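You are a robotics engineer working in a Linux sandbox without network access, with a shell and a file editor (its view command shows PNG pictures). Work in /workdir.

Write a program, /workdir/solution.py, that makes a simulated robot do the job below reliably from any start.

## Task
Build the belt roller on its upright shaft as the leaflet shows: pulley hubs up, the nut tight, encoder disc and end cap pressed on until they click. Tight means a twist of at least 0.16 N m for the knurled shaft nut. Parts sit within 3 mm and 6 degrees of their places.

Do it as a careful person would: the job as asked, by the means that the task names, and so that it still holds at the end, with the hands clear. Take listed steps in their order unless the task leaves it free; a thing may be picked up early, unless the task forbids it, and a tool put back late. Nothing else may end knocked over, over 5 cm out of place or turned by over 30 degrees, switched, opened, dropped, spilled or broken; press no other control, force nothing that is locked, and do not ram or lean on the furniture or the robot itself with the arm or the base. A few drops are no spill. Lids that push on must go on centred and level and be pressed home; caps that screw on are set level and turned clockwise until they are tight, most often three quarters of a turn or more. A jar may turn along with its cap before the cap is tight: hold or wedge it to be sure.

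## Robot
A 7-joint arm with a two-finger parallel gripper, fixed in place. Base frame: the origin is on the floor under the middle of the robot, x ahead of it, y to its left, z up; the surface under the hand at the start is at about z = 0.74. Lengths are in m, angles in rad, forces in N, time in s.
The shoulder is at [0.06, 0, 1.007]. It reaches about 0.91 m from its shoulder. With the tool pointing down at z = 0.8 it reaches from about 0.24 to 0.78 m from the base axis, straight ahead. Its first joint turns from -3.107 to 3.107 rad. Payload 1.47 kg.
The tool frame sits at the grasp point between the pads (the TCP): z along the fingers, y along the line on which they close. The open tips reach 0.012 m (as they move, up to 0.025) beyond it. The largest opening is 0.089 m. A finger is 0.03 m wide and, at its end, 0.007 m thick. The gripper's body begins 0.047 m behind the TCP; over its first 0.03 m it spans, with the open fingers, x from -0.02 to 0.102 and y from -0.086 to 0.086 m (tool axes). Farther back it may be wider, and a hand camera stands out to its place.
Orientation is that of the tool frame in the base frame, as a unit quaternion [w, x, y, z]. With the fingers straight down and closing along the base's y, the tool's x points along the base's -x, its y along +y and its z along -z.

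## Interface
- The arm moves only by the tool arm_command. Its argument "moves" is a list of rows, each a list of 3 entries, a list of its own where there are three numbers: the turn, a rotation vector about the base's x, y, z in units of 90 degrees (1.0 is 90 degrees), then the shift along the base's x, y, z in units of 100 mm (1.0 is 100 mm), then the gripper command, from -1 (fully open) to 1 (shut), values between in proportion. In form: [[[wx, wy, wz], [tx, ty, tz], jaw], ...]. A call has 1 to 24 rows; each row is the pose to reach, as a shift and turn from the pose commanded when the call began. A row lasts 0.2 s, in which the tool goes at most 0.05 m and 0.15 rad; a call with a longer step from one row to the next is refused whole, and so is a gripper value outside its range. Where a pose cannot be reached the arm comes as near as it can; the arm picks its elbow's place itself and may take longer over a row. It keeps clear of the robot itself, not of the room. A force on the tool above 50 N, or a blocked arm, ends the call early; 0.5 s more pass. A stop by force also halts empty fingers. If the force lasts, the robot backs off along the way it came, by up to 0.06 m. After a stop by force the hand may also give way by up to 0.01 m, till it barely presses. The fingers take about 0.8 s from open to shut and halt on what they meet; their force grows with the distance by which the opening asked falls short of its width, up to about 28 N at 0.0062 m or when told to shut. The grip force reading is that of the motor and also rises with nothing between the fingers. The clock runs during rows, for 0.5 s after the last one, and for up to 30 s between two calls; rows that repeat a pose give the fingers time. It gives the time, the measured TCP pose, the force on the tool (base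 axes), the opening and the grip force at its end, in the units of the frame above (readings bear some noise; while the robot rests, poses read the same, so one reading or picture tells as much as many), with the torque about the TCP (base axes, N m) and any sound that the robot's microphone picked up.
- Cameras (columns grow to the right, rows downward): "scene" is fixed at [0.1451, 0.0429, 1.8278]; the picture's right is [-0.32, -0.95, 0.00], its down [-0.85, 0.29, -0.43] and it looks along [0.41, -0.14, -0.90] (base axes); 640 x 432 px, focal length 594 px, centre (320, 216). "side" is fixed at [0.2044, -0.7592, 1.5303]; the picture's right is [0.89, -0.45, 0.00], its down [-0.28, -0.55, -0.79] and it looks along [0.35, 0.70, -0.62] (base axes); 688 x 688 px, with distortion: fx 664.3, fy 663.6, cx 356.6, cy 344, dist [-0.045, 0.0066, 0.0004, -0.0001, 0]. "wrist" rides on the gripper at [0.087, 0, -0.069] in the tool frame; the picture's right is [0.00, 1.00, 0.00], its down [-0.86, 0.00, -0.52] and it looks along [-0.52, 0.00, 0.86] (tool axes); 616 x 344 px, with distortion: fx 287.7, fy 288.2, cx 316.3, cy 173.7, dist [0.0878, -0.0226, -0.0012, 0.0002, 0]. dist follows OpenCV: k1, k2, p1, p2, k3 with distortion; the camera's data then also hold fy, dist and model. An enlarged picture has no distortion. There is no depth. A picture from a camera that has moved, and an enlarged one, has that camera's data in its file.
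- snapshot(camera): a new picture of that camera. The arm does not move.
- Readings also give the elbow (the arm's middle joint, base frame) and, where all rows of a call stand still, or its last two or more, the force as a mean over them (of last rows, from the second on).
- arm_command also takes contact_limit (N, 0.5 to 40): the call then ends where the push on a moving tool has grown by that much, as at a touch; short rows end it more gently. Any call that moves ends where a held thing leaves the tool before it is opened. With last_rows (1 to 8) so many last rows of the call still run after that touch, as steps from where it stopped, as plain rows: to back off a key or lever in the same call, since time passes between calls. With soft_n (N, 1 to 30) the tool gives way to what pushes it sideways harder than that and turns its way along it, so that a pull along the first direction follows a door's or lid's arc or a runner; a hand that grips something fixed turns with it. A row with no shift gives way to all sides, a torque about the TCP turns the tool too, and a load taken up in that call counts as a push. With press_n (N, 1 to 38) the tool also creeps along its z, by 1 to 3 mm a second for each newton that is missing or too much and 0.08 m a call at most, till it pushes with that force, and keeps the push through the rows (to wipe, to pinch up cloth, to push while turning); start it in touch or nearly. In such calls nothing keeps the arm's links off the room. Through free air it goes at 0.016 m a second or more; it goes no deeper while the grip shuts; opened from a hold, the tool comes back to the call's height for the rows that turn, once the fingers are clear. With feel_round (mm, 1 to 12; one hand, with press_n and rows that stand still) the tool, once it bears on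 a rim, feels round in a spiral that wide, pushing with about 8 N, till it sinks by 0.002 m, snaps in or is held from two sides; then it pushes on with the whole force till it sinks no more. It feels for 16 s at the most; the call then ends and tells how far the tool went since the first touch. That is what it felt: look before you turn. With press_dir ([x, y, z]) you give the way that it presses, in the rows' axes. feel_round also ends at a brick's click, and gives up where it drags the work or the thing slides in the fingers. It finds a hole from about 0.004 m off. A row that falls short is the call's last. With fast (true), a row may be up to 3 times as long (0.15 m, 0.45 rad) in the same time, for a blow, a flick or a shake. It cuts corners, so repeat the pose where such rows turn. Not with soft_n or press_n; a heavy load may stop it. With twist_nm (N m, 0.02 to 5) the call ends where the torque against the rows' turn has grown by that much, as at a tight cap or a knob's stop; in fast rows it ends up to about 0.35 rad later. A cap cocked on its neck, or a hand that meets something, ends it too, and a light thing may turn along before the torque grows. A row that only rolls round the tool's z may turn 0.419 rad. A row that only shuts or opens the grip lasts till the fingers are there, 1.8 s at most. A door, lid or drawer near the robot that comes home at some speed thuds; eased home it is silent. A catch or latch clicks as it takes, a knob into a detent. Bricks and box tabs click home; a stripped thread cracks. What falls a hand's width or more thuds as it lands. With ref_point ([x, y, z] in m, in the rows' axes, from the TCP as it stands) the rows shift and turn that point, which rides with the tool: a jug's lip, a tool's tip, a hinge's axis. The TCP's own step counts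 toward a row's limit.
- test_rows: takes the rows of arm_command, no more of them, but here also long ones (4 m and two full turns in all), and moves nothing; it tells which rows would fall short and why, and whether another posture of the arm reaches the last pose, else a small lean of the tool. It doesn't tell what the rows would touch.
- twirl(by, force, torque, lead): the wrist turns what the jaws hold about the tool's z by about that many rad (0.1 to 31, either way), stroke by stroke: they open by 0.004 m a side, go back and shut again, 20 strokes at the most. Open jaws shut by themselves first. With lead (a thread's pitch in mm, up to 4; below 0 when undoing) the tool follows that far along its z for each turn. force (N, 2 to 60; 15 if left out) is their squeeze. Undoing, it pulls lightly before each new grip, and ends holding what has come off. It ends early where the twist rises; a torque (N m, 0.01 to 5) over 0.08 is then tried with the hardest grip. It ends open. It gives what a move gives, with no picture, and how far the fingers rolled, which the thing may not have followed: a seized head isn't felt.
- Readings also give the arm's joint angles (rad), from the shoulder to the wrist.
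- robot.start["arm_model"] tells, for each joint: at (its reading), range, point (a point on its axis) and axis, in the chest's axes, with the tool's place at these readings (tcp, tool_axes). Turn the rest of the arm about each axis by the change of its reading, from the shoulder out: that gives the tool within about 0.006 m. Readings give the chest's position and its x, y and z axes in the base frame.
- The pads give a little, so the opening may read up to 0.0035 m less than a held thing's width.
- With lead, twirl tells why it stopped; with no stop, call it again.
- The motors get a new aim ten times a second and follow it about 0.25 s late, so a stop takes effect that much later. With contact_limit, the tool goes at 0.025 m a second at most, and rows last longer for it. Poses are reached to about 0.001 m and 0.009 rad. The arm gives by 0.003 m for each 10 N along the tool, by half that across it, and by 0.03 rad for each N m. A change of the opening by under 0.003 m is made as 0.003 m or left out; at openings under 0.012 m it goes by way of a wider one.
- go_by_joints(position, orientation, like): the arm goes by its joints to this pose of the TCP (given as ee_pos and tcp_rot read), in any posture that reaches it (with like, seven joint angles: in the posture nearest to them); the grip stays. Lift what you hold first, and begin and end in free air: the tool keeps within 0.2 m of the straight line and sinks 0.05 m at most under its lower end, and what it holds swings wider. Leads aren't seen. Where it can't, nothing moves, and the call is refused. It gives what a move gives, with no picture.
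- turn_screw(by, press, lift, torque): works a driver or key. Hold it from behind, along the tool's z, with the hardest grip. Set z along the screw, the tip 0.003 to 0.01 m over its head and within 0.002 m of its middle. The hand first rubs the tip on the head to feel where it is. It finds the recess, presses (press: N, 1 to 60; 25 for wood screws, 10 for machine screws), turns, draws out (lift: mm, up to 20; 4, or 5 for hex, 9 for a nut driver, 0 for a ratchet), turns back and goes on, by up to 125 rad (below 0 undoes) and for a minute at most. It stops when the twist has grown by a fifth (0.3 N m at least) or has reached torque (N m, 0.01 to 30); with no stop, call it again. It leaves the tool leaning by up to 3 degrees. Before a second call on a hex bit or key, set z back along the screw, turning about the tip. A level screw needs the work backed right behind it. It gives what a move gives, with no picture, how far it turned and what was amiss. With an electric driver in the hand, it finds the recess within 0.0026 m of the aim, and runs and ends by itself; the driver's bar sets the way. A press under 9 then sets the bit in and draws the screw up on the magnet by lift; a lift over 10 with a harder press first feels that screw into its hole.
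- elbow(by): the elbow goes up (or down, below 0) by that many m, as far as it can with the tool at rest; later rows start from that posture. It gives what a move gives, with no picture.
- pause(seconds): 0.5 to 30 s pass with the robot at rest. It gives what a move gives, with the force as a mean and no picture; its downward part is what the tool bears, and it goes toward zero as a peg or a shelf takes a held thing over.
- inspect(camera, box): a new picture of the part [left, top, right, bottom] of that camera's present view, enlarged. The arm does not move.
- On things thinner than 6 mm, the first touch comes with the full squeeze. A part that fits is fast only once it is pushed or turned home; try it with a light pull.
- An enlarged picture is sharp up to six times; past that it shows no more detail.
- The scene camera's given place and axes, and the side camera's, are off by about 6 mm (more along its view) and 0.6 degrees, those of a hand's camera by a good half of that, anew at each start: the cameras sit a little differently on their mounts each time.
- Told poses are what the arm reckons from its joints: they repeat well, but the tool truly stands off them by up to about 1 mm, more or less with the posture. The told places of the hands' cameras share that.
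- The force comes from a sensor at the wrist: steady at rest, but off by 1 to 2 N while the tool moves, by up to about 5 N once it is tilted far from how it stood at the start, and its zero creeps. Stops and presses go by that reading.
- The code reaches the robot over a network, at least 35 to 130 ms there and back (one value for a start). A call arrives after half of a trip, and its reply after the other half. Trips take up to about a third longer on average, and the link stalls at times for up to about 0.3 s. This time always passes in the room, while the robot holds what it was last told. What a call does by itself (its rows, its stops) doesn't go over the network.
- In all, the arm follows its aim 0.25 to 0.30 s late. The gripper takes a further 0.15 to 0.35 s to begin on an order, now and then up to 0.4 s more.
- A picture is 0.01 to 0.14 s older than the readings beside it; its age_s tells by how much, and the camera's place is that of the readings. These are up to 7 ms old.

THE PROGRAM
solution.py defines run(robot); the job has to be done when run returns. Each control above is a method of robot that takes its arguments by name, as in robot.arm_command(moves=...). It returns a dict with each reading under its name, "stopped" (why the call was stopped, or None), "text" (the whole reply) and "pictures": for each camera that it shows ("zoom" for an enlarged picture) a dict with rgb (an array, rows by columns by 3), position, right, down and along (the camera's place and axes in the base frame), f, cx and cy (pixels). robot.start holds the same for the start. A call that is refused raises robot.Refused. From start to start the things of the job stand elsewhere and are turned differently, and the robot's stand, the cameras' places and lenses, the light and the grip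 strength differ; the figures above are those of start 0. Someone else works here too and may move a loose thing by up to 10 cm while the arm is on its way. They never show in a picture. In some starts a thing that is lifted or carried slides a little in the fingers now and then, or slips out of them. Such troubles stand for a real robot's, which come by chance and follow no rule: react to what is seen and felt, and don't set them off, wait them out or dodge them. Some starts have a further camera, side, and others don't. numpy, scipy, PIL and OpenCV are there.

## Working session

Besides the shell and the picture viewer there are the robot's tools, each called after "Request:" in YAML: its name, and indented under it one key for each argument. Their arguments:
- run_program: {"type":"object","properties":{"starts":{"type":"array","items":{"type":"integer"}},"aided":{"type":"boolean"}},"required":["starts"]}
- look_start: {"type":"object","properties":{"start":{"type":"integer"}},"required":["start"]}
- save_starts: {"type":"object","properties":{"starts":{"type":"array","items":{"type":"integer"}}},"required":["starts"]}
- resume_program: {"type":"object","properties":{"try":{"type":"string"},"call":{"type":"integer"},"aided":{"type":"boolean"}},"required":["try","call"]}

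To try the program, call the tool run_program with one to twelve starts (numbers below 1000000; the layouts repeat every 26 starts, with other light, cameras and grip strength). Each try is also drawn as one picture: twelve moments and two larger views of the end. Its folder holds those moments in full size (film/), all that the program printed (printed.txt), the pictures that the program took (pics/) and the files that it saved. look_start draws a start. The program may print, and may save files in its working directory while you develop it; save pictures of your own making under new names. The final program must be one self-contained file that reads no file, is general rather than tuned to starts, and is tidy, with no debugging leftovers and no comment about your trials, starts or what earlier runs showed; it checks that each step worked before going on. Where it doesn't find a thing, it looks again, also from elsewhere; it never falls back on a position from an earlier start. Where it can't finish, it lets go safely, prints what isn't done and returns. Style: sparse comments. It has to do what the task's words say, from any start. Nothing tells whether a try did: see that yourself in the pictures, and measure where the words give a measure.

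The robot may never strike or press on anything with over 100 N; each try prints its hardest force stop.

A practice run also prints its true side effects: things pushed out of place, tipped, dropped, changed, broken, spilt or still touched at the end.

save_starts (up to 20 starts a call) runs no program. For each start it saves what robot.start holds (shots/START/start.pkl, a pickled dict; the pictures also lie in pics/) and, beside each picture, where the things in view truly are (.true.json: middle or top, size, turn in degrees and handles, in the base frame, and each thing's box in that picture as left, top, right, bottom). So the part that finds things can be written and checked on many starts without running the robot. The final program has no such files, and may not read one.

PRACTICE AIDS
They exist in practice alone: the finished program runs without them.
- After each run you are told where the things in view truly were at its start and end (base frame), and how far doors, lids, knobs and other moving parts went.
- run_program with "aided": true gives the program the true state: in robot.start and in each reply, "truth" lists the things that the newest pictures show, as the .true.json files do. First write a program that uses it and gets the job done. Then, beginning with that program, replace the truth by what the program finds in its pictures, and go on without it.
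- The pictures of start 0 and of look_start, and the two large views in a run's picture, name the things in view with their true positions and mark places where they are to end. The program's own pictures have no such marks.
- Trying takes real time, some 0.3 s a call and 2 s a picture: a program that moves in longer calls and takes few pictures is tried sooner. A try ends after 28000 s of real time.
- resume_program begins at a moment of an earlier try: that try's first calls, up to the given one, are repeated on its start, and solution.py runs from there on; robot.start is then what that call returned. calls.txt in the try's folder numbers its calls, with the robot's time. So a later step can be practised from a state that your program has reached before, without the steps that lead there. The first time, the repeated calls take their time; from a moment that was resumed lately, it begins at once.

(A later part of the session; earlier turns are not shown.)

```bash
cd /workdir; N=8 python w/tr.py 143 145 147 | cut -c1-180; N=26 python w/tr.py 144 146 | cut -c1-190; cat runs/034_start148/trace.txt | head -5 | cut -c1-200; cut -c1-120 /tmp/sim2.txt | grep -v '^Trying'
```

```text
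== 034_start143 layout 13
   84 study bearing [0.6817 0.0137 0.75 ] moved [ 0.6 -0. -0.3] score 0.54 tilt 31
   98 parts 14 of 14 [('bearing', [0.682, 0.014, 0.75], 0.54, 31)]
   105 study bearing [0.6817 0.0139 0.75 ] moved [-0. 0.2 -0. ] score 0.55 tilt 31
   122 bearing hover: low 0.8498 fall 72.2 F [-0.3 -0.1 0.2]
   135 on shaft bearing 1.8
   {'ready': 2, 'touch': 3, 'study': 0.45, 'sight': 0.36, 'hand': 0.22, 'plain': 25, 'twirls': 3, 'nutz': 0.9582, 'tight': 1, 'encoder': 30.0, 'end cap': 30.0, 'end': '639 1059s cp
== 034_start145 layout 15
   167 on shaft short spacer 1.8
   {'ready': 2, 'touch': 5, 'study': 0.47, 'sight': 0.36, 'hand': 0.28, 'plain': 33, 'twirls': 3, 'nutz': 0.9596, 'tight': 1, 'encoder': 38.0, 'end cap': 22.0, 'end': '655 1100s cp
== 034_start147 layout 17
   82 study bearing [ 0.6368 -0.2601 0.7487] moved [-0.4 -0.2 -1. ] score 0.58 tilt 22
   341 on shaft pulley -2.5
   448 study bearing [ 0.6368 -0.2599 0.7487] moved [-0. 0.2 0. ] score 0.57 tilt 22
   542 encoder disc sight 0.29 [-0.2 -0.1 0. ]
   {'ready': 2, 'touch': 4, 'study': 0.46, 'sight': 0.29, 'hand': 0.29, 'plain': 25, 'twirls': 3, 'nutz': 0.9581, 'tight': 1, 'encoder': 22.0, 'end cap': 22.0, 'end': '623 1079s cp
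== 034_start144 layout 14
   136 TROUBLE in pick the fingers did not shut on the short spacer as planned
   177 parts 13 of 13 []
   220 on shaft short spacer -2.0
   414 study pulley [0.572 0.0642 0.7543] moved [-0.6 -0.2 0.1] score 0.54 tilt 25
   451 TROUBLE in choose no pulley is in sight that the fingers can get at
   485 parts 6 of 6 []
   491 TROUBLE in choose no pulley is in sight that the fingers can get at
   526 parts 6 of 6 []
   533 TROUBLE in pick no way leads there
   567 parts 6 of 6 []
   709 on shaft nut -1.8
   722 TROUBLE in tighten the nut is not tight
   {'ready': 7, 'touch': 5, 'study': 0.48, 'sight': 0.37, 'hand': 0.31, 'plain': 26, 'twirls': 4, 'nutz': 0.96, 'tight': 1, 'encoder': 38.0, 'end cap': 22.0, 'end': '825 1413s cpu 199'}
== 034_start146 layout 16
   84 study bearing [0.6887 0.0345 0.7488] moved [ 0.5 0.6 -0.3] score 0.59 tilt 23
   129 study bearing [0.6885 0.0343 0.7488] moved [ 0.4 0.2 -0.2] score 0.60 tilt 23
   129 parts 14 of 14 []
   372 TROUBLE in pick the fingers did not shut on the pulley as planned
   419 parts 8 of 8 [('bearing', [0.688, 0.034, 0.75], 0.4, 29)]
   427 study bearing [0.6886 0.0343 0.7488] moved [ 0.6 0. -1. ] score 0.61 tilt 23
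   446 bearing {'contact_limit': 3} [0.5144 0.02 0.7753] [134.2 -10.9] F [0. 0. 0.2] open 0.0271 row 11: TOUCH
   448 bearing set down bearing [0.5009 0.0055 0.7542]
   465 pulley {} [0.5749 0.0294 0.8046] [ 60.6 -34.5] F [-0.1 -0.1 0. ] open 0.0 row 7: the held thing left the tool; the commanded pose is
   465 TROUBLE in hover row 7: the held thing left the tool; the commanded pose is now the measured one
   603 parts 7 of 8 []
   747 TROUBLE in choose no bearing is in sight that the fingers can get at
   780 study bearing [0.4992 0.0063 0.7538] moved [ 0.6 0.2 -0.1] score 0.44 tilt 90
   780 parts 4 of 4 [('bearing', [0.499, 0.006, 0.754], 0.44, 90)]
   786 study bearing [0.4994 0.0061 0.7538] moved [ 0.2 -0.2 -0. ] score 0.44 tilt 90
   797 bearing {} [0.5052 0.0124 0.8106] [136.3 -11.7] F [ 0.3 -0.3 -0.5] open 0.0 row 4: the held thing left the tool; the commanded pose is
   797 TROUBLE in pick row 4: the held thing left the tool; the commanded pose is now the measured one
   831 parts 4 of 4 []
   882 nut {} [ 0.5378 -0.1157 0.8051] [ 97.3 110.2] F [ 0.4 -0.6 -0.1] open 0.0 row 5: the held thing left the tool; the commanded pose is
   882 TROUBLE in hover row 5: the held thing left the tool; the commanded pose is now the measured one
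   917 parts 3 of 3 []
   {'ready': 10, 'touch': 6, 'study': 0.44, 'sight': 0.31, 'hand': 0.25, 'plain': 19, 'twirls': 3, 'nutz': 0.9592, 'tight': 1, 'encoder': 38.0, 'end cap': 22.0, 'end': '1055 1732s cpu 301'}
[2 3s] ready
[30 42s] ready
[31 43s] ready
[59 84s] ready
[60 85s] ready
bearing 90 0 (0.52, 0.3) ok bea:53/5 bad 0 t 3
bearing 90 90 (0.52, 0.3) ok bea:53/5 bad 0 t 2
bearing 90 200 (0.76, -0.3) FAIL  bad 0 t 2
bearing 90 290 (0.76, -0.3) ok bea:45/66 bad 0 t 3
short spacer 90 0 (0.52, 0.3) ok sho:53/12 bad 0 t 3
short spacer 90 90 (0.52, 0.3) ok sho:53/12 bad 0 t 3
short spacer 90 200 (0.76, -0.3) FAIL  bad 0 t 2
short spacer 90 290 (0.76, -0.3) ok sho:-35/7 bad 0 t 3
pulley 180 0 (0.52, 0.3) ok set-pul pul:60/0 bad 0 t 4
pulley 180 0 (0.76, -0.3) ok set-pul pul:60/0 bad 1 t 6
pulley 90 0 (0.52, 0.3) ok pul:60/0 bad 0 t 3
pulley 90 90 (0.52, 0.3) ok pul:60/0 bad 0 t 4
pulley 90 200 (0.76, -0.3) ok pul:90/0 bad 0 t 5
pulley 90 290 (0.76, -0.3) ok pul:-35/0 bad 0 t 5
pulley 155 0 (0.52, 0.3) ok set-pul pul:60/0 bad 0 t 4
pulley 155 90 (0.52, 0.3) ok set-pul pul:60/0 bad 0 t 4
pulley 155 180 (0.52, 0.3) ok set-pul pul:60/0 bad 0 t 4
long spacer 90 0 (0.52, 0.3) ok lon:45/0 bad 0 t 3
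long spacer 90 90 (0.52, 0.3) ok lon:53/0 bad 0 t 3
long spacer 90 200 (0.76, -0.3) FAIL  bad 0 t 7
long spacer 90 290 (0.76, -0.3) ok lon:45/0 bad 0 t 14
nut 180 0 (0.52, 0.3) FAIL  bad 0 t 10
nut 180 0 (0.76, -0.3) FAIL  bad 0 t 6
nut 90 0 (0.52, 0.3) ok nut:45/0 bad 0 t 8
nut 90 90 (0.52, 0.3) ok nut:53/0 bad 0 t 8
nut 90 200 (0.76, -0.3) FAIL  bad 0 t 5
nut 90 290 (0.76, -0.3) ok nut:45/0 bad 0 t 12
encoder disc 180 0 (0.52, 0.3) ok set-enc enc:53/0 bad 0 t 12
encoder disc 180 0 (0.76, -0.3) ok set-enc enc:53/0 bad 0 t 11
encoder disc 155 0 (0.52, 0.3) ok enc:-105/0 bad 0 t 3
encoder disc 155 90 (0.52, 0.3) ok enc:-105/0 bad 0 t 3
encoder disc 155 180 (0.52, 0.3) ok enc:-105/0 bad 0 t 4
end cap 180 0 (0.52, 0.3) FAIL  bad 0 t 1
end cap 180 0 (0.76, -0.3) FAIL  bad 0 t 1
end cap 90 0 (0.52, 0.3) ok end:45/0 bad 0 t 3
end cap 90 90 (0.52, 0.3) ok end:53/0 bad 0 t 3
end cap 90 200 (0.76, -0.3) FAIL  bad 0 t 1
end cap 90 290 (0.76, -0.3) ok end:-35/0 bad 0 t 4
```

```bash
cd /workdir && ls -la . src w runs | head -120 && wc -l src/*.py
```

```text
.:
total 112
drwxr-xr-x  8 agent agent  4096 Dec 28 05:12 .
drwxr-xr-x 22 root  root   4096 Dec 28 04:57 ..
drwxr-xr-x  2 agent agent  4096 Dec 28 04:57 pics
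drwxr-xr-x 71 agent agent  4096 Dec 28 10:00 runs
drwxr-xr-x 28 agent agent  4096 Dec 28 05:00 shots
-rw-r--r--  1 agent agent 78875 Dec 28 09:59 solution.py
drwxr-xr-x  2 agent agent  4096 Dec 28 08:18 src
drwxr-xr-x  3 agent agent  4096 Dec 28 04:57 start0
drwxr-xr-x  2 agent agent  4096 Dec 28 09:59 w

runs:
total 284
drwxr-xr-x 71 agent agent 4096 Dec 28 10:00 .
drwxr-xr-x  8 agent agent 4096 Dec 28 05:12 ..
drwxr-xr-x  4 agent agent 4096 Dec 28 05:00 003_start0
drwxr-xr-x  4 agent agent 4096 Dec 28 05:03 004_start0
drwxr-xr-x  4 agent agent 4096 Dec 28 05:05 005_start0
drwxr-xr-x  4 agent agent 4096 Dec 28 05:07 006_start0
drwxr-xr-x  4 agent agent 4096 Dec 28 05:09 007_start0
drwxr-xr-x  4 agent agent 4096 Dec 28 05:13 008_start28
drwxr-xr-x  4 agent agent 4096 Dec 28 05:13 008_start34
drwxr-xr-x  4 agent agent 4096 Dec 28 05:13 008_start44
drwxr-xr-x  4 agent agent 4096 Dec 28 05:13 008_start45
drwxr-xr-x  4 agent agent 4096 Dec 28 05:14 009_start44
drwxr-xr-x  4 agent agent 4096 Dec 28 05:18 010_start0
drwxr-xr-x  4 agent agent 4096 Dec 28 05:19 011_start0
drwxr-xr-x  4 agent agent 4096 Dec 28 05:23 012_start0
drwxr-xr-x  3 agent agent 4096 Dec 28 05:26 013_start0
drwxr-xr-x  4 agent agent 4096 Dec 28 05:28 014_start0
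drwxr-xr-x  4 agent agent 4096 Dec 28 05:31 015_start0
drwxr-xr-x  4 agent agent 4096 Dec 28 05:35 016_start0
drwxr-xr-x  4 agent agent 4096 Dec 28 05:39 017_start0
drwxr-xr-x  4 agent agent 4096 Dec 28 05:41 018_start0
drwxr-xr-x  4 agent agent 4096 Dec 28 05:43 019_start0
drwxr-xr-x  4 agent agent 4096 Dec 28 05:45 020_start0
drwxr-xr-x  4 agent agent 4096 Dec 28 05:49 021_start52
drwxr-xr-x  4 agent agent 4096 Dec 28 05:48 021_start54
drwxr-xr-x  4 agent agent 4096 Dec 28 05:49 021_start57
drwxr-xr-x  4 agent agent 4096 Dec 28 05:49 021_start60
drwxr-xr-x  4 agent agent 4096 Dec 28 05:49 021_start61
drwxr-xr-x  4 agent agent 4096 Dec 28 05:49 021_start63
drwxr-xr-x  4 agent agent 4096 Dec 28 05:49 021_start66
drwxr-xr-x  4 agent agent 4096 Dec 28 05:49 021_start68
drwxr-xr-x  4 agent agent 4096 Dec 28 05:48 021_start71
drwxr-xr-x  4 agent agent 4096 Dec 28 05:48 021_start73
drwxr-xr-x  4 agent agent 4096 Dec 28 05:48 021_start75
drwxr-xr-x  4 agent agent 4096 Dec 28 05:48 021_start77
drwxr-xr-x  4 agent agent 4096 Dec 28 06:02 022_start0
drwxr-xr-x  4 agent agent 4096 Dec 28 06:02 022_start27
drwxr-xr-x  4 agent agent 4096 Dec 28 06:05 023_start0
drwxr-xr-x  4 agent agent 4096 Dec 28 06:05 023_start27
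drwxr-xr-x  4 agent agent 4096 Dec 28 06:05 023_start29
drwxr-xr-x  4 agent agent 4096 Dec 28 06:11 024_start80
drwxr-xr-x  4 agent agent 4096 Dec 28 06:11 024_start86
drwxr-xr-x  4 agent agent 4096 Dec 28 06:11 024_start89
drwxr-xr-x  4 agent agent 4096 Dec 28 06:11 024_start91
drwxr-xr-x  4 agent agent 4096 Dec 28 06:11 024_start97
drwxr-xr-x  4 agent agent 4096 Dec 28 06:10 024_start99
drwxr-xr-x  4 agent agent 4096 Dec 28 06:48 025_start104
drwxr-xr-x  4 agent agent 4096 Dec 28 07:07 026_start104
drwxr-xr-x  4 agent agent 4096 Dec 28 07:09 027_start104
drwxr-xr-x  4 agent agent 4096 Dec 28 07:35 028_start104
drwxr-xr-x  4 agent agent 4096 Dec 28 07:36 029_start0
drwxr-xr-x  4 agent agent 4096 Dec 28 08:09 030_start131
drwxr-xr-x  4 agent agent 4096 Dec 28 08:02 030_start132
drwxr-xr-x  4 agent agent 4096 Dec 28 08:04 030_start133
drwxr-xr-x  4 agent agent 4096 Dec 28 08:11 030_start134
drwxr-xr-x  4 agent agent 4096 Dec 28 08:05 030_start135
drwxr-xr-x  4 agent agent 4096 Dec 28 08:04 030_start136
drwxr-xr-x  4 agent agent 4096 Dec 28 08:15 031_start28
drwxr-xr-x  4 agent agent 4096 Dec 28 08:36 032_start137
drwxr-xr-x  4 agent agent 4096 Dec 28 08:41 032_start138
drwxr-xr-x  4 agent agent 4096 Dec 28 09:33 032_start139
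drwxr-xr-x  4 agent agent 4096 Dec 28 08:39 032_start140
drwxr-xr-x  4 agent agent 4096 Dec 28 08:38 032_start141
drwxr-xr-x  4 agent agent 4096 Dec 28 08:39 032_start142
drwxr-xr-x  4 agent agent 4096 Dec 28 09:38 033_start138
drwxr-xr-x  4 agent agent 4096 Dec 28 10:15 034_start143
drwxr-xr-x  4 agent agent 4096 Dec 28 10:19 034_start144
drwxr-xr-x  4 agent agent 4096 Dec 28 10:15 034_start145
drwxr-xr-x  4 agent agent 4096 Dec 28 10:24 034_start146
drwxr-xr-x  4 agent agent 4096 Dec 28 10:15 034_start147
drwxr-xr-x  4 agent agent 4096 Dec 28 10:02 034_start148

src:
total 100
drwxr-xr-x 2 agent agent  4096 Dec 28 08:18 .
drwxr-xr-x 8 agent agent  4096 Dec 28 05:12 ..
-rw-r--r-- 1 agent agent  3941 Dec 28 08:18 a_base.py
-rw-r--r-- 1 agent agent  2631 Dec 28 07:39 b_arm.py
-rw-r--r-- 1 agent agent 10490 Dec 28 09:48 c_vision.py
-rw-r--r-- 1 agent agent  5983 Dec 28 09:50 d_shapes.py
-rw-r--r-- 1 agent agent 15091 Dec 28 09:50 e_bench.py
-rw-r--r-- 1 agent agent 13377 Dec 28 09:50 f_plan.py
-rw-r--r-- 1 agent agent  9082 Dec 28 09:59 g_scout.py
-rw-r--r-- 1 agent agent 13145 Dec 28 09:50 h_job.py
-rw-r--r-- 1 agent agent   447 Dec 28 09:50 z_run.py

w:
total 8988
drwxr-xr-x 2 agent agent    4096 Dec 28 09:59 .
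drwxr-xr-x 8 agent agent    4096 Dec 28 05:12 ..
-rw-r--r-- 1 agent agent  572257 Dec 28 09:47 a.png
-rw-r--r-- 1 agent agent 1341078 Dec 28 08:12 b.png
-rw-r--r-- 1 agent agent    3983 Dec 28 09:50 bench.py
-rw-r--r-- 1 agent agent    1312 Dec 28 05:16 dev.py
-rw-r--r-- 1 agent agent    1534 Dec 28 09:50 dry.py
-rw-r--r-- 1 agent agent     860 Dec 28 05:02 e1.py
-rw-r--r-- 1 agent agent     776 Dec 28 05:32 e10.py
-rw-r--r-- 1 agent agent    1827 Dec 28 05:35 e11.py
-rw-r--r-- 1 agent agent     886 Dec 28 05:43 e12.py
-rw-r--r-- 1 agent agent     640 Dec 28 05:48 e13.py
-rw-r--r-- 1 agent agent     871 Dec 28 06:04 e14.py
-rw-r--r-- 1 agent agent    1000 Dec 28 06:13 e15.py
-rw-r--r-- 1 agent agent     780 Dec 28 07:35 e16.py
-rw-r--r-- 1 agent agent     502 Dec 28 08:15 e17.py
-rw-r--r-- 1 agent agent    1236 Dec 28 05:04 e2.py
-rw-r--r-- 1 agent agent    1256 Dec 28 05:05 e3.py
  106 src/a_base.py
   62 src/b_arm.py
  228 src/c_vision.py
  128 src/d_shapes.py
  271 src/e_bench.py
  246 src/f_plan.py
  183 src/g_scout.py
  292 src/h_job.py
   14 src/z_run.py
 1530 total
```

```bash
cd /workdir && cat src/a_base.py src/b_arm.py
```

```text
"""Builds the belt roller on its upright shaft, finding everything with the wrist camera."""
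import contextlib
import copy
import functools
import heapq
import itertools
from dataclasses import dataclass

import cv2
import numpy as np
from scipy import ndimage
from scipy.optimize import least_squares
from scipy.spatial.transform import Rotation

MM = 0.001
UP = np.array([0.0, 0.0, 1.0])
FULL_OPENING = 0.0888


class Trouble(Exception):
    """A step did not work out; it may be tried again."""


def turn(vector):
    return Rotation.from_rotvec(vector).as_matrix()


def turn_between(start, end):
    return Rotation.from_matrix(end @ start.T).as_rotvec()


def unit(v):
    return v / np.linalg.norm(v, axis=-1, keepdims=True)


def heading(angle):
    return np.array([np.cos(angle), np.sin(angle), 0.0])


def degrees_between(a, b):
    return np.degrees(np.arccos(np.clip(a @ b, -1, 1)))


def frame_on(axis):
    """The rotation that takes z to the axis by the shortest way."""
    hinge = np.cross(UP, axis)
    size = np.linalg.norm(hinge)
    return turn((hinge / size if size > 1e-9 else heading(0)) * np.arctan2(size, axis[2]))


def tool_axes(yaw, lean=0.0):
    """Fingers down, the camera towards yaw; a lean above 0 swings the fingers that way too."""
    return turn(UP * yaw) @ turn([0, -lean, 0]) @ np.diag([1.0, -1.0, -1.0])


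def tip_reach(opening):
    """How far the finger tips stand beyond the TCP."""
    return np.interp(opening, [0, 0.016, 0.028, 0.04, 0.055, 0.07, FULL_OPENING],
                     [0.0248, 0.0254, 0.0253, 0.0242, 0.0222, 0.0188, 0.0123])


class Kinematics:
    def __init__(self, start):
        model = start["arm_model"]
        chest, axes = np.array(start["chest position"]), np.array(start["chest axes"])
        self.rest = np.array(model["at"])
        self.low, self.high = np.array(model["range"]).T
        self.points = chest + np.array(model["point"]) @ axes
        self.axes = unit(np.array(model["axis"]) @ axes)
        self.tcp = chest + np.array(model["tcp"]) @ axes
        self.tool = Rotation.from_matrix((np.array(model["tool_axes"]) @ axes).T).as_matrix()
        self.shoulder = self.points[0]

    def forward(self, q):
        rot, shift, points, axes = np.eye(3), np.zeros(3), [], []
        for point, axis, step in zip(self.points, self.axes, turn(self.axes * (q - self.rest)[:, None])):
            points.append(rot @ point + shift)
            axes.append(rot @ axis)
            rot = rot @ step
            shift = points[-1] - rot @ point
        return rot @ self.tcp + shift, rot @ self.tool, np.array(points), np.array(axes)

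    def azimuth(self, p):
        return np.arctan2(p[1] - self.shoulder[1], p[0] - self.shoulder[0])

    def solve(self, p, rot, seed=None):
        """Joint angles with the elbow up, elbow and wrist a little bent and the wrist not flipped, or None."""
        if np.linalg.norm(p - 0.247 * rot[:, 2] - self.shoulder) > 0.725:
            return None
        if seed is None:
            az = self.azimuth(p - 0.247 * rot[:, 2])
            roll = np.angle(np.exp(1j * (az - np.pi / 2 - np.arctan2(rot[1, 1], rot[0, 1]))))
            seed = [az, 0.3, 0, 1.7, 0, 1.3, roll]
        q = np.array(seed, float)
        for n in range(50):
            tcp, tool, points, axes = self.forward(q)
            error = np.r_[p - tcp, 0.3 * turn_between(tool, rot)]
            if n > 7 and np.linalg.norm(error) < 3e-4:
                within = np.all((q > self.low + 0.12) & (q < self.high - 0.12))
                return q if within and q[5] > 0.3 and abs(q[4]) < 1.7 else None
            jac = np.vstack([np.cross(axes, tcp - points).T, 0.3 * axes.T])
            ease = -q * [0, 0, 0.6, 0, 0.3, 0, 0] * (n < 8)
            step = ease + jac.T @ np.linalg.solve(jac @ jac.T + 2e-5 * np.eye(6), error - jac @ ease)
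            q += step * min(1, 0.5 / np.abs(step).max())
            q[3] = max(q[3], 0.52)
        return None


class Arm:
    def __init__(self, robot):
        self.robot = robot
        self.model = Kinematics(robot.start)
        self.width = FULL_OPENING
        self.sounds = []
        self.read(robot.start)

    def read(self, reply):
        self.reply = reply
        w, x, y, z = reply["tcp_rot"]
        self.p = np.array(reply["ee_pos"])
        self.rot = Rotation.from_quat([x, y, z, w]).as_matrix()
        self.q = np.array(reply["joint angles"])
        self.opening = reply["opening"]
        self.force = np.array(reply.get("mean force", reply["wrist_force"]))
        self.sounds += [line for line in reply["text"].splitlines() if line.startswith("heard")]
        return reply

    def call(self, control, **arguments):
        """Runs a control. Tells why it was stopped, if it was."""
        try:
            return self.read(getattr(self.robot, control)(**arguments))["stopped"]
        except self.robot.Refused as refusal:
            raise Trouble(refusal) from None

    def rows(self, shift, spin=(0, 0, 0), step=0.04, dwell=0, **options):
        """Shifts and turns the tool from where it is."""
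        shift, spin = np.array(shift, float), np.array(spin, float)
        count = int(np.ceil(max(np.linalg.norm(shift) / step, np.linalg.norm(spin) / 0.12, 1)))
        shares = np.minimum(np.arange(1, count + dwell + 1) / count, 1)
        jaw = float(np.clip(1 - 2 * self.width / FULL_OPENING, -1, 1))
        done = 0.0
        for first in range(0, len(shares), 24):
            chunk = shares[first:first + 24] - done
            moves = [[(spin * s * 2 / np.pi).tolist(), (shift * s * 10).tolist(), jaw] for s in chunk]
            stop = self.call("arm_command", moves=moves, **options)
            if stop:
                return stop
            done += chunk[-1]
        return None

    def move(self, p, rot=None, **options):
        return self.rows(p - self.p, (0, 0, 0) if rot is None else turn_between(self.rot, rot), **options)

    def settle(self, goal, point=(0, 0, 0)):
        """Corrects what a move has missed, till a point that rides with the tool is at the goal."""
        for _ in range(3):
            miss = goal - self.p - self.rot @ point
            if np.linalg.norm(miss[:2]) < 0.0005 or self.rows(0.7 * miss, dwell=1):
                return

    def jaws(self, width):
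        self.width = width
        return self.rows((0, 0, 0))

    def swing(self, q):
        p, rot = self.model.forward(q)[:2]
        x, y, z, w = Rotation.from_matrix(rot).as_quat().tolist()
        return self.call("go_by_joints", position=p.tolist(), orientation=[w, x, y, z], like=q.tolist())
```

```bash
cd /workdir && cat src/c_vision.py src/d_shapes.py
```

```text
class Camera:
    """The wrist camera. Its error on the mount is a shift and a turn in its own axes."""

    def __init__(self, arm):
        self.arm = arm
        self.lens = arm.robot.snapshot(camera="wrist")["pictures"]["wrist"]
        self.place = arm.rot.T @ (self.lens["position"] - arm.p)
        self.axes = np.array([self.lens[k] for k in ("right", "down", "along")]) @ arm.rot
        self.error = np.zeros(6)

    def window(self, box):
        arm = self.arm
        picture = arm.robot.inspect(camera="wrist", box=[int(b) for b in box])["pictures"]["zoom"]
        return View(dict(picture, position=arm.p + arm.rot @ self.place), self)

    def look(self, target, half):
        """An enlarged picture that shows at least half a width around the target."""
        lens, (rows, columns) = self.lens, self.lens["rgb"].shape[:2]
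        ray = self.axes @ (self.arm.rot.T @ (target - self.arm.p) - self.place) - self.error[:3]
        flat = ray[:2] / ray[2]
        middle = [lens["cx"], lens["cy"]] + lens["f"] * flat * (1 + lens["dist"][0] * flat @ flat)
        size = np.clip(half * lens["f"] / ray[2], rows / 12, rows / 2 - 1) * np.array([columns / rows, 1])
        middle = np.clip(middle, size, [columns, rows] - size)
        return self.window(np.r_[middle - size, middle + size])


class View:
    def __init__(self, picture, camera):
        self.rgb, self.camera = picture["rgb"], camera
        self.f, self.middle = picture["f"], np.array([picture["cx"], picture["cy"]]) - 0.5
        self.told_origin = np.array(picture["position"])
        self.told_axes = np.array([picture[k] for k in ("right", "down", "along")])
        self.fields = {}

    def pose(self, error=None):
        error = self.camera.error if error is None else error
        return self.told_origin + error[:3] @ self.told_axes, turn(error[3:]) @ self.told_axes

    @property
    def origin(self):
        return self.pose()[0]

    def project(self, points, error=None):
        origin, axes = self.pose(error)
        rays = (points - origin) @ axes.T
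        return self.middle + self.f * rays[..., :2] / np.maximum(rays[..., 2:], 1e-3)

    def on_plane(self, pixel, height):
        origin, axes = self.pose()
        ray = np.r_[(np.array(pixel) - self.middle) / self.f, 1] @ axes
        return origin + ray * (height - origin[2]) / ray[2]

    def scale(self, point):
        return self.f / np.linalg.norm(point - self.origin)

    def shows(self, points, border=0.0):
        pixels = self.project(points)
        return np.all((pixels >= border) & (pixels <= np.array(self.rgb.shape[1::-1]) - 1 - border), axis=-1)

    def field(self, blur):
        if not self.fields:
            self.fields[0] = edge_field(self.rgb)
        if blur not in self.fields:
            self.fields[blur] = cv2.GaussianBlur(self.fields[0], (0, 0), blur) * np.float32(np.hypot(1, blur / 1.5))
        return self.fields[blur]


def sample(image, pixels):
    return cv2.remap(image, pixels.astype(np.float32, copy=False), None, cv2.INTER_LINEAR)


def tint(rgb):
    """Red and blue against green, as logarithms, so that shade and exposure drop out."""
    level = np.log(cv2.GaussianBlur(rgb.astype(np.float32), (0, 0), 1) + 4)
    return level[..., ::2] - level[..., 1:2]


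def edge_field(rgb):
    """Strength of crisp edges (0 to 1, whatever the contrast) times the cosine and sine of twice their angle."""
    image = cv2.GaussianBlur(np.sqrt(rgb.astype(np.float32) + 6), (0, 0), 0.8)
    gx, gy = cv2.Scharr(image, -1, 1, 0) / 32, cv2.Scharr(image, -1, 0, 1) / 32
    xx, xy, yy = (gx * gx).mean(2), (gx * gy).mean(2), (gy * gy).mean(2)
    strength = np.sqrt(xx + yy + 1e-9)
    ridge = cv2.morphologyEx(strength, cv2.MORPH_TOPHAT, np.ones((11, 11)))
    floor = max(3 * np.median(strength), 0.06)
    weight = (ridge / strength) ** 2 / (cv2.dilate(ridge, np.ones((5, 5))) ** 2 + floor ** 2)
    return np.dstack([xx - yy, 2 * xy]) * weight[..., None]


def ring(radius, height, spacing=0.002):
    angles = np.linspace(0, 2 * np.pi, max(int(2 * np.pi * radius / spacing), 12), endpoint=False)
    c, s = np.cos(angles), np.sin(angles)
    return np.c_[radius * c, radius * s, np.full_like(c, height)], np.c_[-s, c, 0 * c]


def line(a, b, spacing=0.002):
    a, b = np.array(a, float), np.array(b, float)
    count = max(int(np.linalg.norm(b - a) / spacing), 1)
    return a + np.outer((np.arange(count) + 0.5) / count, b - a), np.tile(unit(b - a), (count, 1))


def joined(pieces):
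    return tuple(np.concatenate(column) for column in zip(*pieces))


class Turned:
    """A solid of revolution about z, from its section and the circles that show on it (radius, height in mm)."""

    def __init__(self, section, circles, centre):
        self.section = (np.array(section, float) - [0, centre]) * MM
        self.circles = (np.array(circles, float) - [0, centre]) * MM
        self.low = self.section[:, 1].min()
        cells = np.round((self.section - [0, self.low]) * 1e4).astype(np.int32)
        solid = cv2.fillPoly(np.zeros(cells.max(0)[::-1] + 2, np.uint8), [cells], 1)
        self.solid = cv2.erode(solid, np.ones((5, 5)), borderType=cv2.BORDER_REPLICATE) > 0
        self.solid[:3] = False
        self.rings = joined(ring(r, z) for r, z in self.circles)
        self.walls = [(a[0], a[1], b[1]) for a, b in zip(self.section, self.section[1:])
                      if a[0] == b[0] and b[1] - a[1] > 1.5 * MM]

    def unhidden(self, points, eye):
        steps = points[:, None] + unit(eye - points)[:, None] * np.arange(0.5, 30, 0.8)[:, None] * MM
        row = np.clip(((steps[..., 2] - self.low) * 1e4).astype(int), 0, self.solid.shape[0] - 1)
        column = np.minimum((np.hypot(steps[..., 0], steps[..., 1]) * 1e4).astype(int), self.solid.shape[1] - 1)
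        return ~self.solid[row, column].any(1)

    def edges(self, eye):
        pieces = [self.rings]
        for radius, low, high in self.walls:
            aside = np.arccos(min(radius / max(np.hypot(eye[0], eye[1]), 1e-6), 1))
            for sign in (-1, 1):
                foot = radius * heading(np.arctan2(eye[1], eye[0]) + sign * aside)
                pieces.append(line(foot + low * UP, foot + high * UP))
        points, tangents = joined(pieces)
        keep = self.unhidden(points, eye)
        return points[keep], tangents[keep]


class Drawn:
    """A flat-lying thing whose edges show from above."""

    def __init__(self, pieces):
        self.all_edges = joined(pieces)

    def edges(self, eye):
        return self.all_edges


def corners(x, y, half_x, half_y, height):
    return np.array([[1, 1, 1], [-1, 1, 1], [-1, -1, 1], [1, -1, 1]]) * [half_x, half_y, height] + [x, y, 0]


def sides(outline):
    return [line(a, b, 0.004) for a, b in zip(outline, np.roll(outline, 1, 0))]


def edge_terms(shape, p, rot, view):
    """Pixels of the shape's edges, their doubled angles (all slants weighing alike), their motion and normals."""
    origin, axes = view.pose()
    points, tangents = shape.edges(rot.T @ (origin - p))
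    arms = points @ rot.T
    rays = (p + arms - origin) @ axes.T
    flat = rays[:, :2] / rays[:, 2:]
    pixels = view.middle + view.f * flat
    by_shift = (axes[:2] - flat[:, :, None] * axes[2]) * (view.f / rays[:, 2])[:, None, None]
    along = np.einsum("nij,nj->ni", by_shift, tangents @ rot.T)
    normals = unit(along[:, ::-1] * [1, -1] + 1e-9)
    doubled = np.c_[normals[:, 0] ** 2 - normals[:, 1] ** 2, 2 * normals[:, 0] * normals[:, 1]]
    slant = (np.arctan2(doubled[:, 1], doubled[:, 0]) * 3 / np.pi + 6).astype(int) % 6
    weights = 1 / (np.bincount(slant)[slant] + len(slant) / 24)
    doubled *= (weights / weights.mean())[:, None]
    motion = np.concatenate([by_shift, np.cross(arms[:, None], by_shift)], axis=2)
    keep = np.all((pixels > 1) & (pixels < np.array(view.rgb.shape[1::-1]) - 2), axis=1)
    return pixels[keep], doubled[keep], motion[keep], normals[keep]


def edge_score(shape, p, rot, views, blur=0):
    total = count = 0
    for view in views:
        pixels, doubled, _, _ = edge_terms(shape, p, rot, view)
        if len(pixels):
            total += np.sum(sample(view.field(blur), pixels[None])[0] * doubled)
            count += len(pixels)
    return total / max(count, 30)


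def fit(shape, p, rot, views, freedom, blurs):
    """Moves a shape onto the edges in the views. Rows of freedom are the largest steps (shift, turn) to try."""
    noise = np.random.default_rng(0)
    for blur in blurs:
        terms = [(view, *edge_terms(shape, p, rot, view)) for view in views]
        terms = [term for term in terms if len(term[1])]
        if not terms:
            break
        across = np.concatenate([np.einsum("ni,nij->nj", term[4], term[3]) for term in terms]) @ freedom.T
        stiffness = across.T @ across / len(across) / max(blur, 0.5) ** 2 + np.eye(len(freedom))
        spread = np.linalg.inv(np.linalg.cholesky(stiffness)) @ freedom
        best = np.zeros(6)
        for size in (0.8, 0.5, 0.25):
            draws = noise.normal(size=(30, len(freedom))) @ spread * size
            trials = best + np.vstack([np.zeros(6), draws, -draws])
            scores = 0
            for view, pixels, doubled, motion, _ in terms:
                moved = pixels + (trials @ motion.reshape(-1, 6).T).reshape(len(trials), -1, 2)
                scores = scores + sample(view.field(blur), moved).reshape(len(trials), -1) @ doubled.ravel()
            best = np.average(trials[np.argsort(-scores)[:5]], axis=0, weights=[5, 4, 3, 2, 1])
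        p, rot = p + best[:3], turn(best[3:]) @ rot
    return p, rot, edge_score(shape, p, rot, views)


def seek(shape, p, rot, view, reach):
    """Slides a shape across the line of sight to where its edges fit best: that place and its score."""
    pixels, doubled, _, _ = edge_terms(shape, p, rot, view)
    if not len(pixels):
        return p, 0.0
    step = reach * view.scale(p) / 12
    shifts = np.dstack(np.mgrid[-12:13, -12:13]).reshape(-1, 2) * step
    grid = pixels[::2].astype(np.float32) + shifts[:, None].astype(np.float32)
    responses = sample(view.field(max(round(step), 1)), grid).reshape(len(shifts), -1)
    scores = responses @ doubled[::2].ravel().astype(np.float32) / max(len(pixels) / 2, 15)
    origin, axes = view.pose()
    return p + shifts[scores.argmax()] @ axes[:2] * ((p - origin) @ axes[2]) / view.f, scores.max()


def leeway(shifts=(), turns=()):
    return np.array([np.r_[s, 0, 0, 0] for s in shifts] + [np.r_[0, 0, 0, t] for t in turns])


@dataclass(eq=False)
class Kind:
    """A kind of part, with its origin at half height. Bands are the walls that can be gripped: radius, from, to."""
    name: str
    colour: str
    radius: float
    height: float
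    shape: Turned
    bands: np.ndarray
    two_faced: bool


def part_kind(name, colour, section, circles, bands, two_faced=False):
    radius, height = np.max(section, axis=0)
    if two_faced:
        circles = circles + [(r, height - z) for r, z in circles]
    return Kind(name, colour, radius * MM, height * MM, Turned(section, circles, height / 2),
                (np.array(bands) - [0, height / 2, height / 2]) * MM, two_faced)


def sleeve(name, colour, radius, height, circles=()):
    section = [(7, 0), (radius - 0.4, 0), (radius, 0.4), (radius, height - 0.4), (radius - 0.4, height), (7, height),
               (6.3, height - 0.7), (6.3, 0.7)]
    circles = [(6.3, 0.7), (7, 0), (radius - 0.4, 0), (radius, 0.4), *circles]
    return part_kind(name, colour, section, circles, [(radius, 0.5, height - 0.5)], True)


BEARING = sleeve("bearing", "red", 14, 8, [(8.8, 0), (12, 0)])
SHORT = sleeve("short spacer", "dark", 9.5, 10)
LONG = sleeve("long spacer", "blue", 10.5, 22)
NUT = part_kind(
    "nut", "yellow",
    [(7, 0), (8.6, 0), (9, 0.4), (9, 3), (14.5, 3), (15, 3.5), (15, 12.4), (14.5, 13), (7.1, 13), (6.3, 12.2),
     (6.3, 0.7)],
    [(6.3, 0.7), (7, 0), (8.6, 0), (9, 3), (14.5, 3), (15, 3.4), (15, 12.4), (14.5, 13), (7.1, 13), (6.3, 12.2),
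     (6.3, 2.2)],
    [(15, 3.5, 12.4)])
PULLEY = part_kind(
    "pulley", "plain",
    [(7, 0), (16.6, 0), (17, 0.4), (17, 1.8), (14, 4), (14, 5), (17, 7.3), (17, 8.6), (16.6, 9), (10.5, 9),
     (10.5, 15.6), (10.1, 16), (7, 16), (6.3, 15.3), (6.3, 0.7)],
    [(6.3, 0.7), (7, 0), (16.6, 0), (17, 1.8), (17, 7.3), (16.6, 9), (10.5, 9), (10.5, 15.6), (10.1, 16), (7, 16),
     (6.3, 15.3)],
    [(17, 0.4, 8.6), (10.5, 9, 15.5)])
DISC = part_kind(
    "encoder disc", "dark",
    [(4.6, 0), (20, 0), (20, 3), (8, 3), (8, 11.6), (7.6, 12), (4.6, 12), (4, 11.3), (4, 0.7)],
    [(4, 0.7), (20, 0), (14.9, 3), (7.6, 12), (4, 11.3)] + [(8, 3), (4.6, 12)] * 2, [(20, 0, 3), (8, 3, 11.5)])
CAP = part_kind("end cap", "yellow", [(4, 0), (8, 0), (8, 12.3), (5, 15), (0, 15), (0, 12), (4, 12)],
                [(4, 0), (8, 0), (8, 12.3), (5, 15)], [(8, 0, 12.3)])

ORDER = [BEARING, SHORT, PULLEY, PULLEY, PULLEY, LONG, PULLEY, PULLEY, PULLEY, SHORT, BEARING, NUT, DISC, CAP]
SHAFT_LENGTH = 0.2253
SHAFT_SEAT = 0.034
HANGS = {NUT: 0.0268, DISC: 0.021, CAP: 0.0083}
SHAFT_TIP = Turned([(0, -30), (6, -30), (6, -24.4), (5, -22.4), (4, -22.4), (4, -1.3), (3, 0), (0, 0)],
                   [(3, 0)] * 3 + [(4, -1.3), (5, -22.4)], 0)


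class Fixture:
    """A slab with studs (x, y, radius, top) and blocks (x, y, half x, half y, top) on it, in mm from the bench."""

    def __init__(self, half, top, studs, blocks=(), label=None):
        self.half, self.top = np.array(half) * MM, top * MM
        self.label = label and corners(*np.array(label) * MM)
        self.solids = [(corners(0, 0, *self.half, self.top), 0.0)]
        self.solids += [(corners(*np.array(block) * MM), 0.0) for block in blocks]
        outlines, rings = [side for outline, _ in self.solids[:2] for side in sides(outline)], []
        for x, y, radius, height in np.array(studs) * MM:
            self.solids.append((np.array([[x, y, height]]), radius))
            points, tangents = ring(radius, height)
            rings.append((points + [x, y, 0], tangents))
        self.shape, self.studs = Drawn(outlines + rings), Drawn(rings)


PLATE = Fixture((40, 60), 10, [(x, y, r, z) for x in (-27, 27) for y in (-47, 47)
                               for r, z in ((5.85, 10.8), (4.4, 13.1), (2, 16))] + [(0, 0, 9, 33.8)],
                [(0, 0, 18, 26, 28), (-21, -17, 4, 5, 24)])
BOARDS = [Fixture((75, half), 8, [(x, y, 5, 14) for x in (-22, 40) for y in (-step, 0, step)],
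                  label=(-66, 0, 6, 46, 8)) for half, step in ((100, 64), (95, 60))]


@dataclass(eq=False)
class Thing:
    kind: object
    p: np.ndarray
    rot: np.ndarray
    score: float = 0.0

    @property
    def axis(self):
        return self.rot[:, 2]

    def placed(self, points):
        return self.p + points @ self.rot.T

    def lowest(self):
        points = self.placed(self.kind.shape.rings[0])
        return points[points[:, 2].argmin()]


def poses_of(kind, spot, level):
    """Ways in which a part may rest near a spot: upright, leaning, on its side and upside down."""
    tilts = [(0, 1), (15, 8), (30, 12), (46, 16)] + [(90, 24)] * (kind is not DISC)
    tilts += [(140, 12), (160, 8), (180, 1)] * (not kind.two_faced)
    for tilt, count in tilts:
        for k in range(count // 2 if tilt == 90 and kind.two_faced else count):
            rot = turn(heading(2 * np.pi * k / count) * np.radians(tilt))
            yield Thing(kind, np.r_[spot[:2], level - (kind.shape.rings[0] @ rot[2]).min()], rot)


def refit(part, view, shift, tilt):
    blurs = [round(blur * MM * view.scale(part.p)) for blur in (0.7, 0.5, 0.3, 0.15, 0, 0)]
    freedom = leeway(shift * np.eye(3), tilt * part.rot.T[:2])
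    return Thing(part.kind, *fit(part.kind.shape, part.p, part.rot, [view], freedom, blurs))


def triangulated(fits, views):
    """Joins fits made in single views; the arm's reckoning differs a little from one to the next."""
    trust = [max(one.score, 0.01) ** 2 for one in fits]
    rays = [unit(one.p - view.origin) for one, view in zip(fits, views)]
    across = [np.eye(3) - 0.98 * np.outer(ray, ray) for ray in rays]
    p = np.linalg.solve(np.average(across, 0, trust), np.average([a @ one.p for a, one in zip(across, fits)], 0, trust))
    misses = [np.linalg.norm(a @ (one.p - p)) for a, one in zip(across, fits)]
    score = np.mean([one.score * np.exp(-(miss / 0.004) ** 2) for one, miss in zip(fits, misses)])
    return Thing(fits[0].kind, p, frame_on(unit(np.average([one.axis for one in fits], 0, trust))), score)
```

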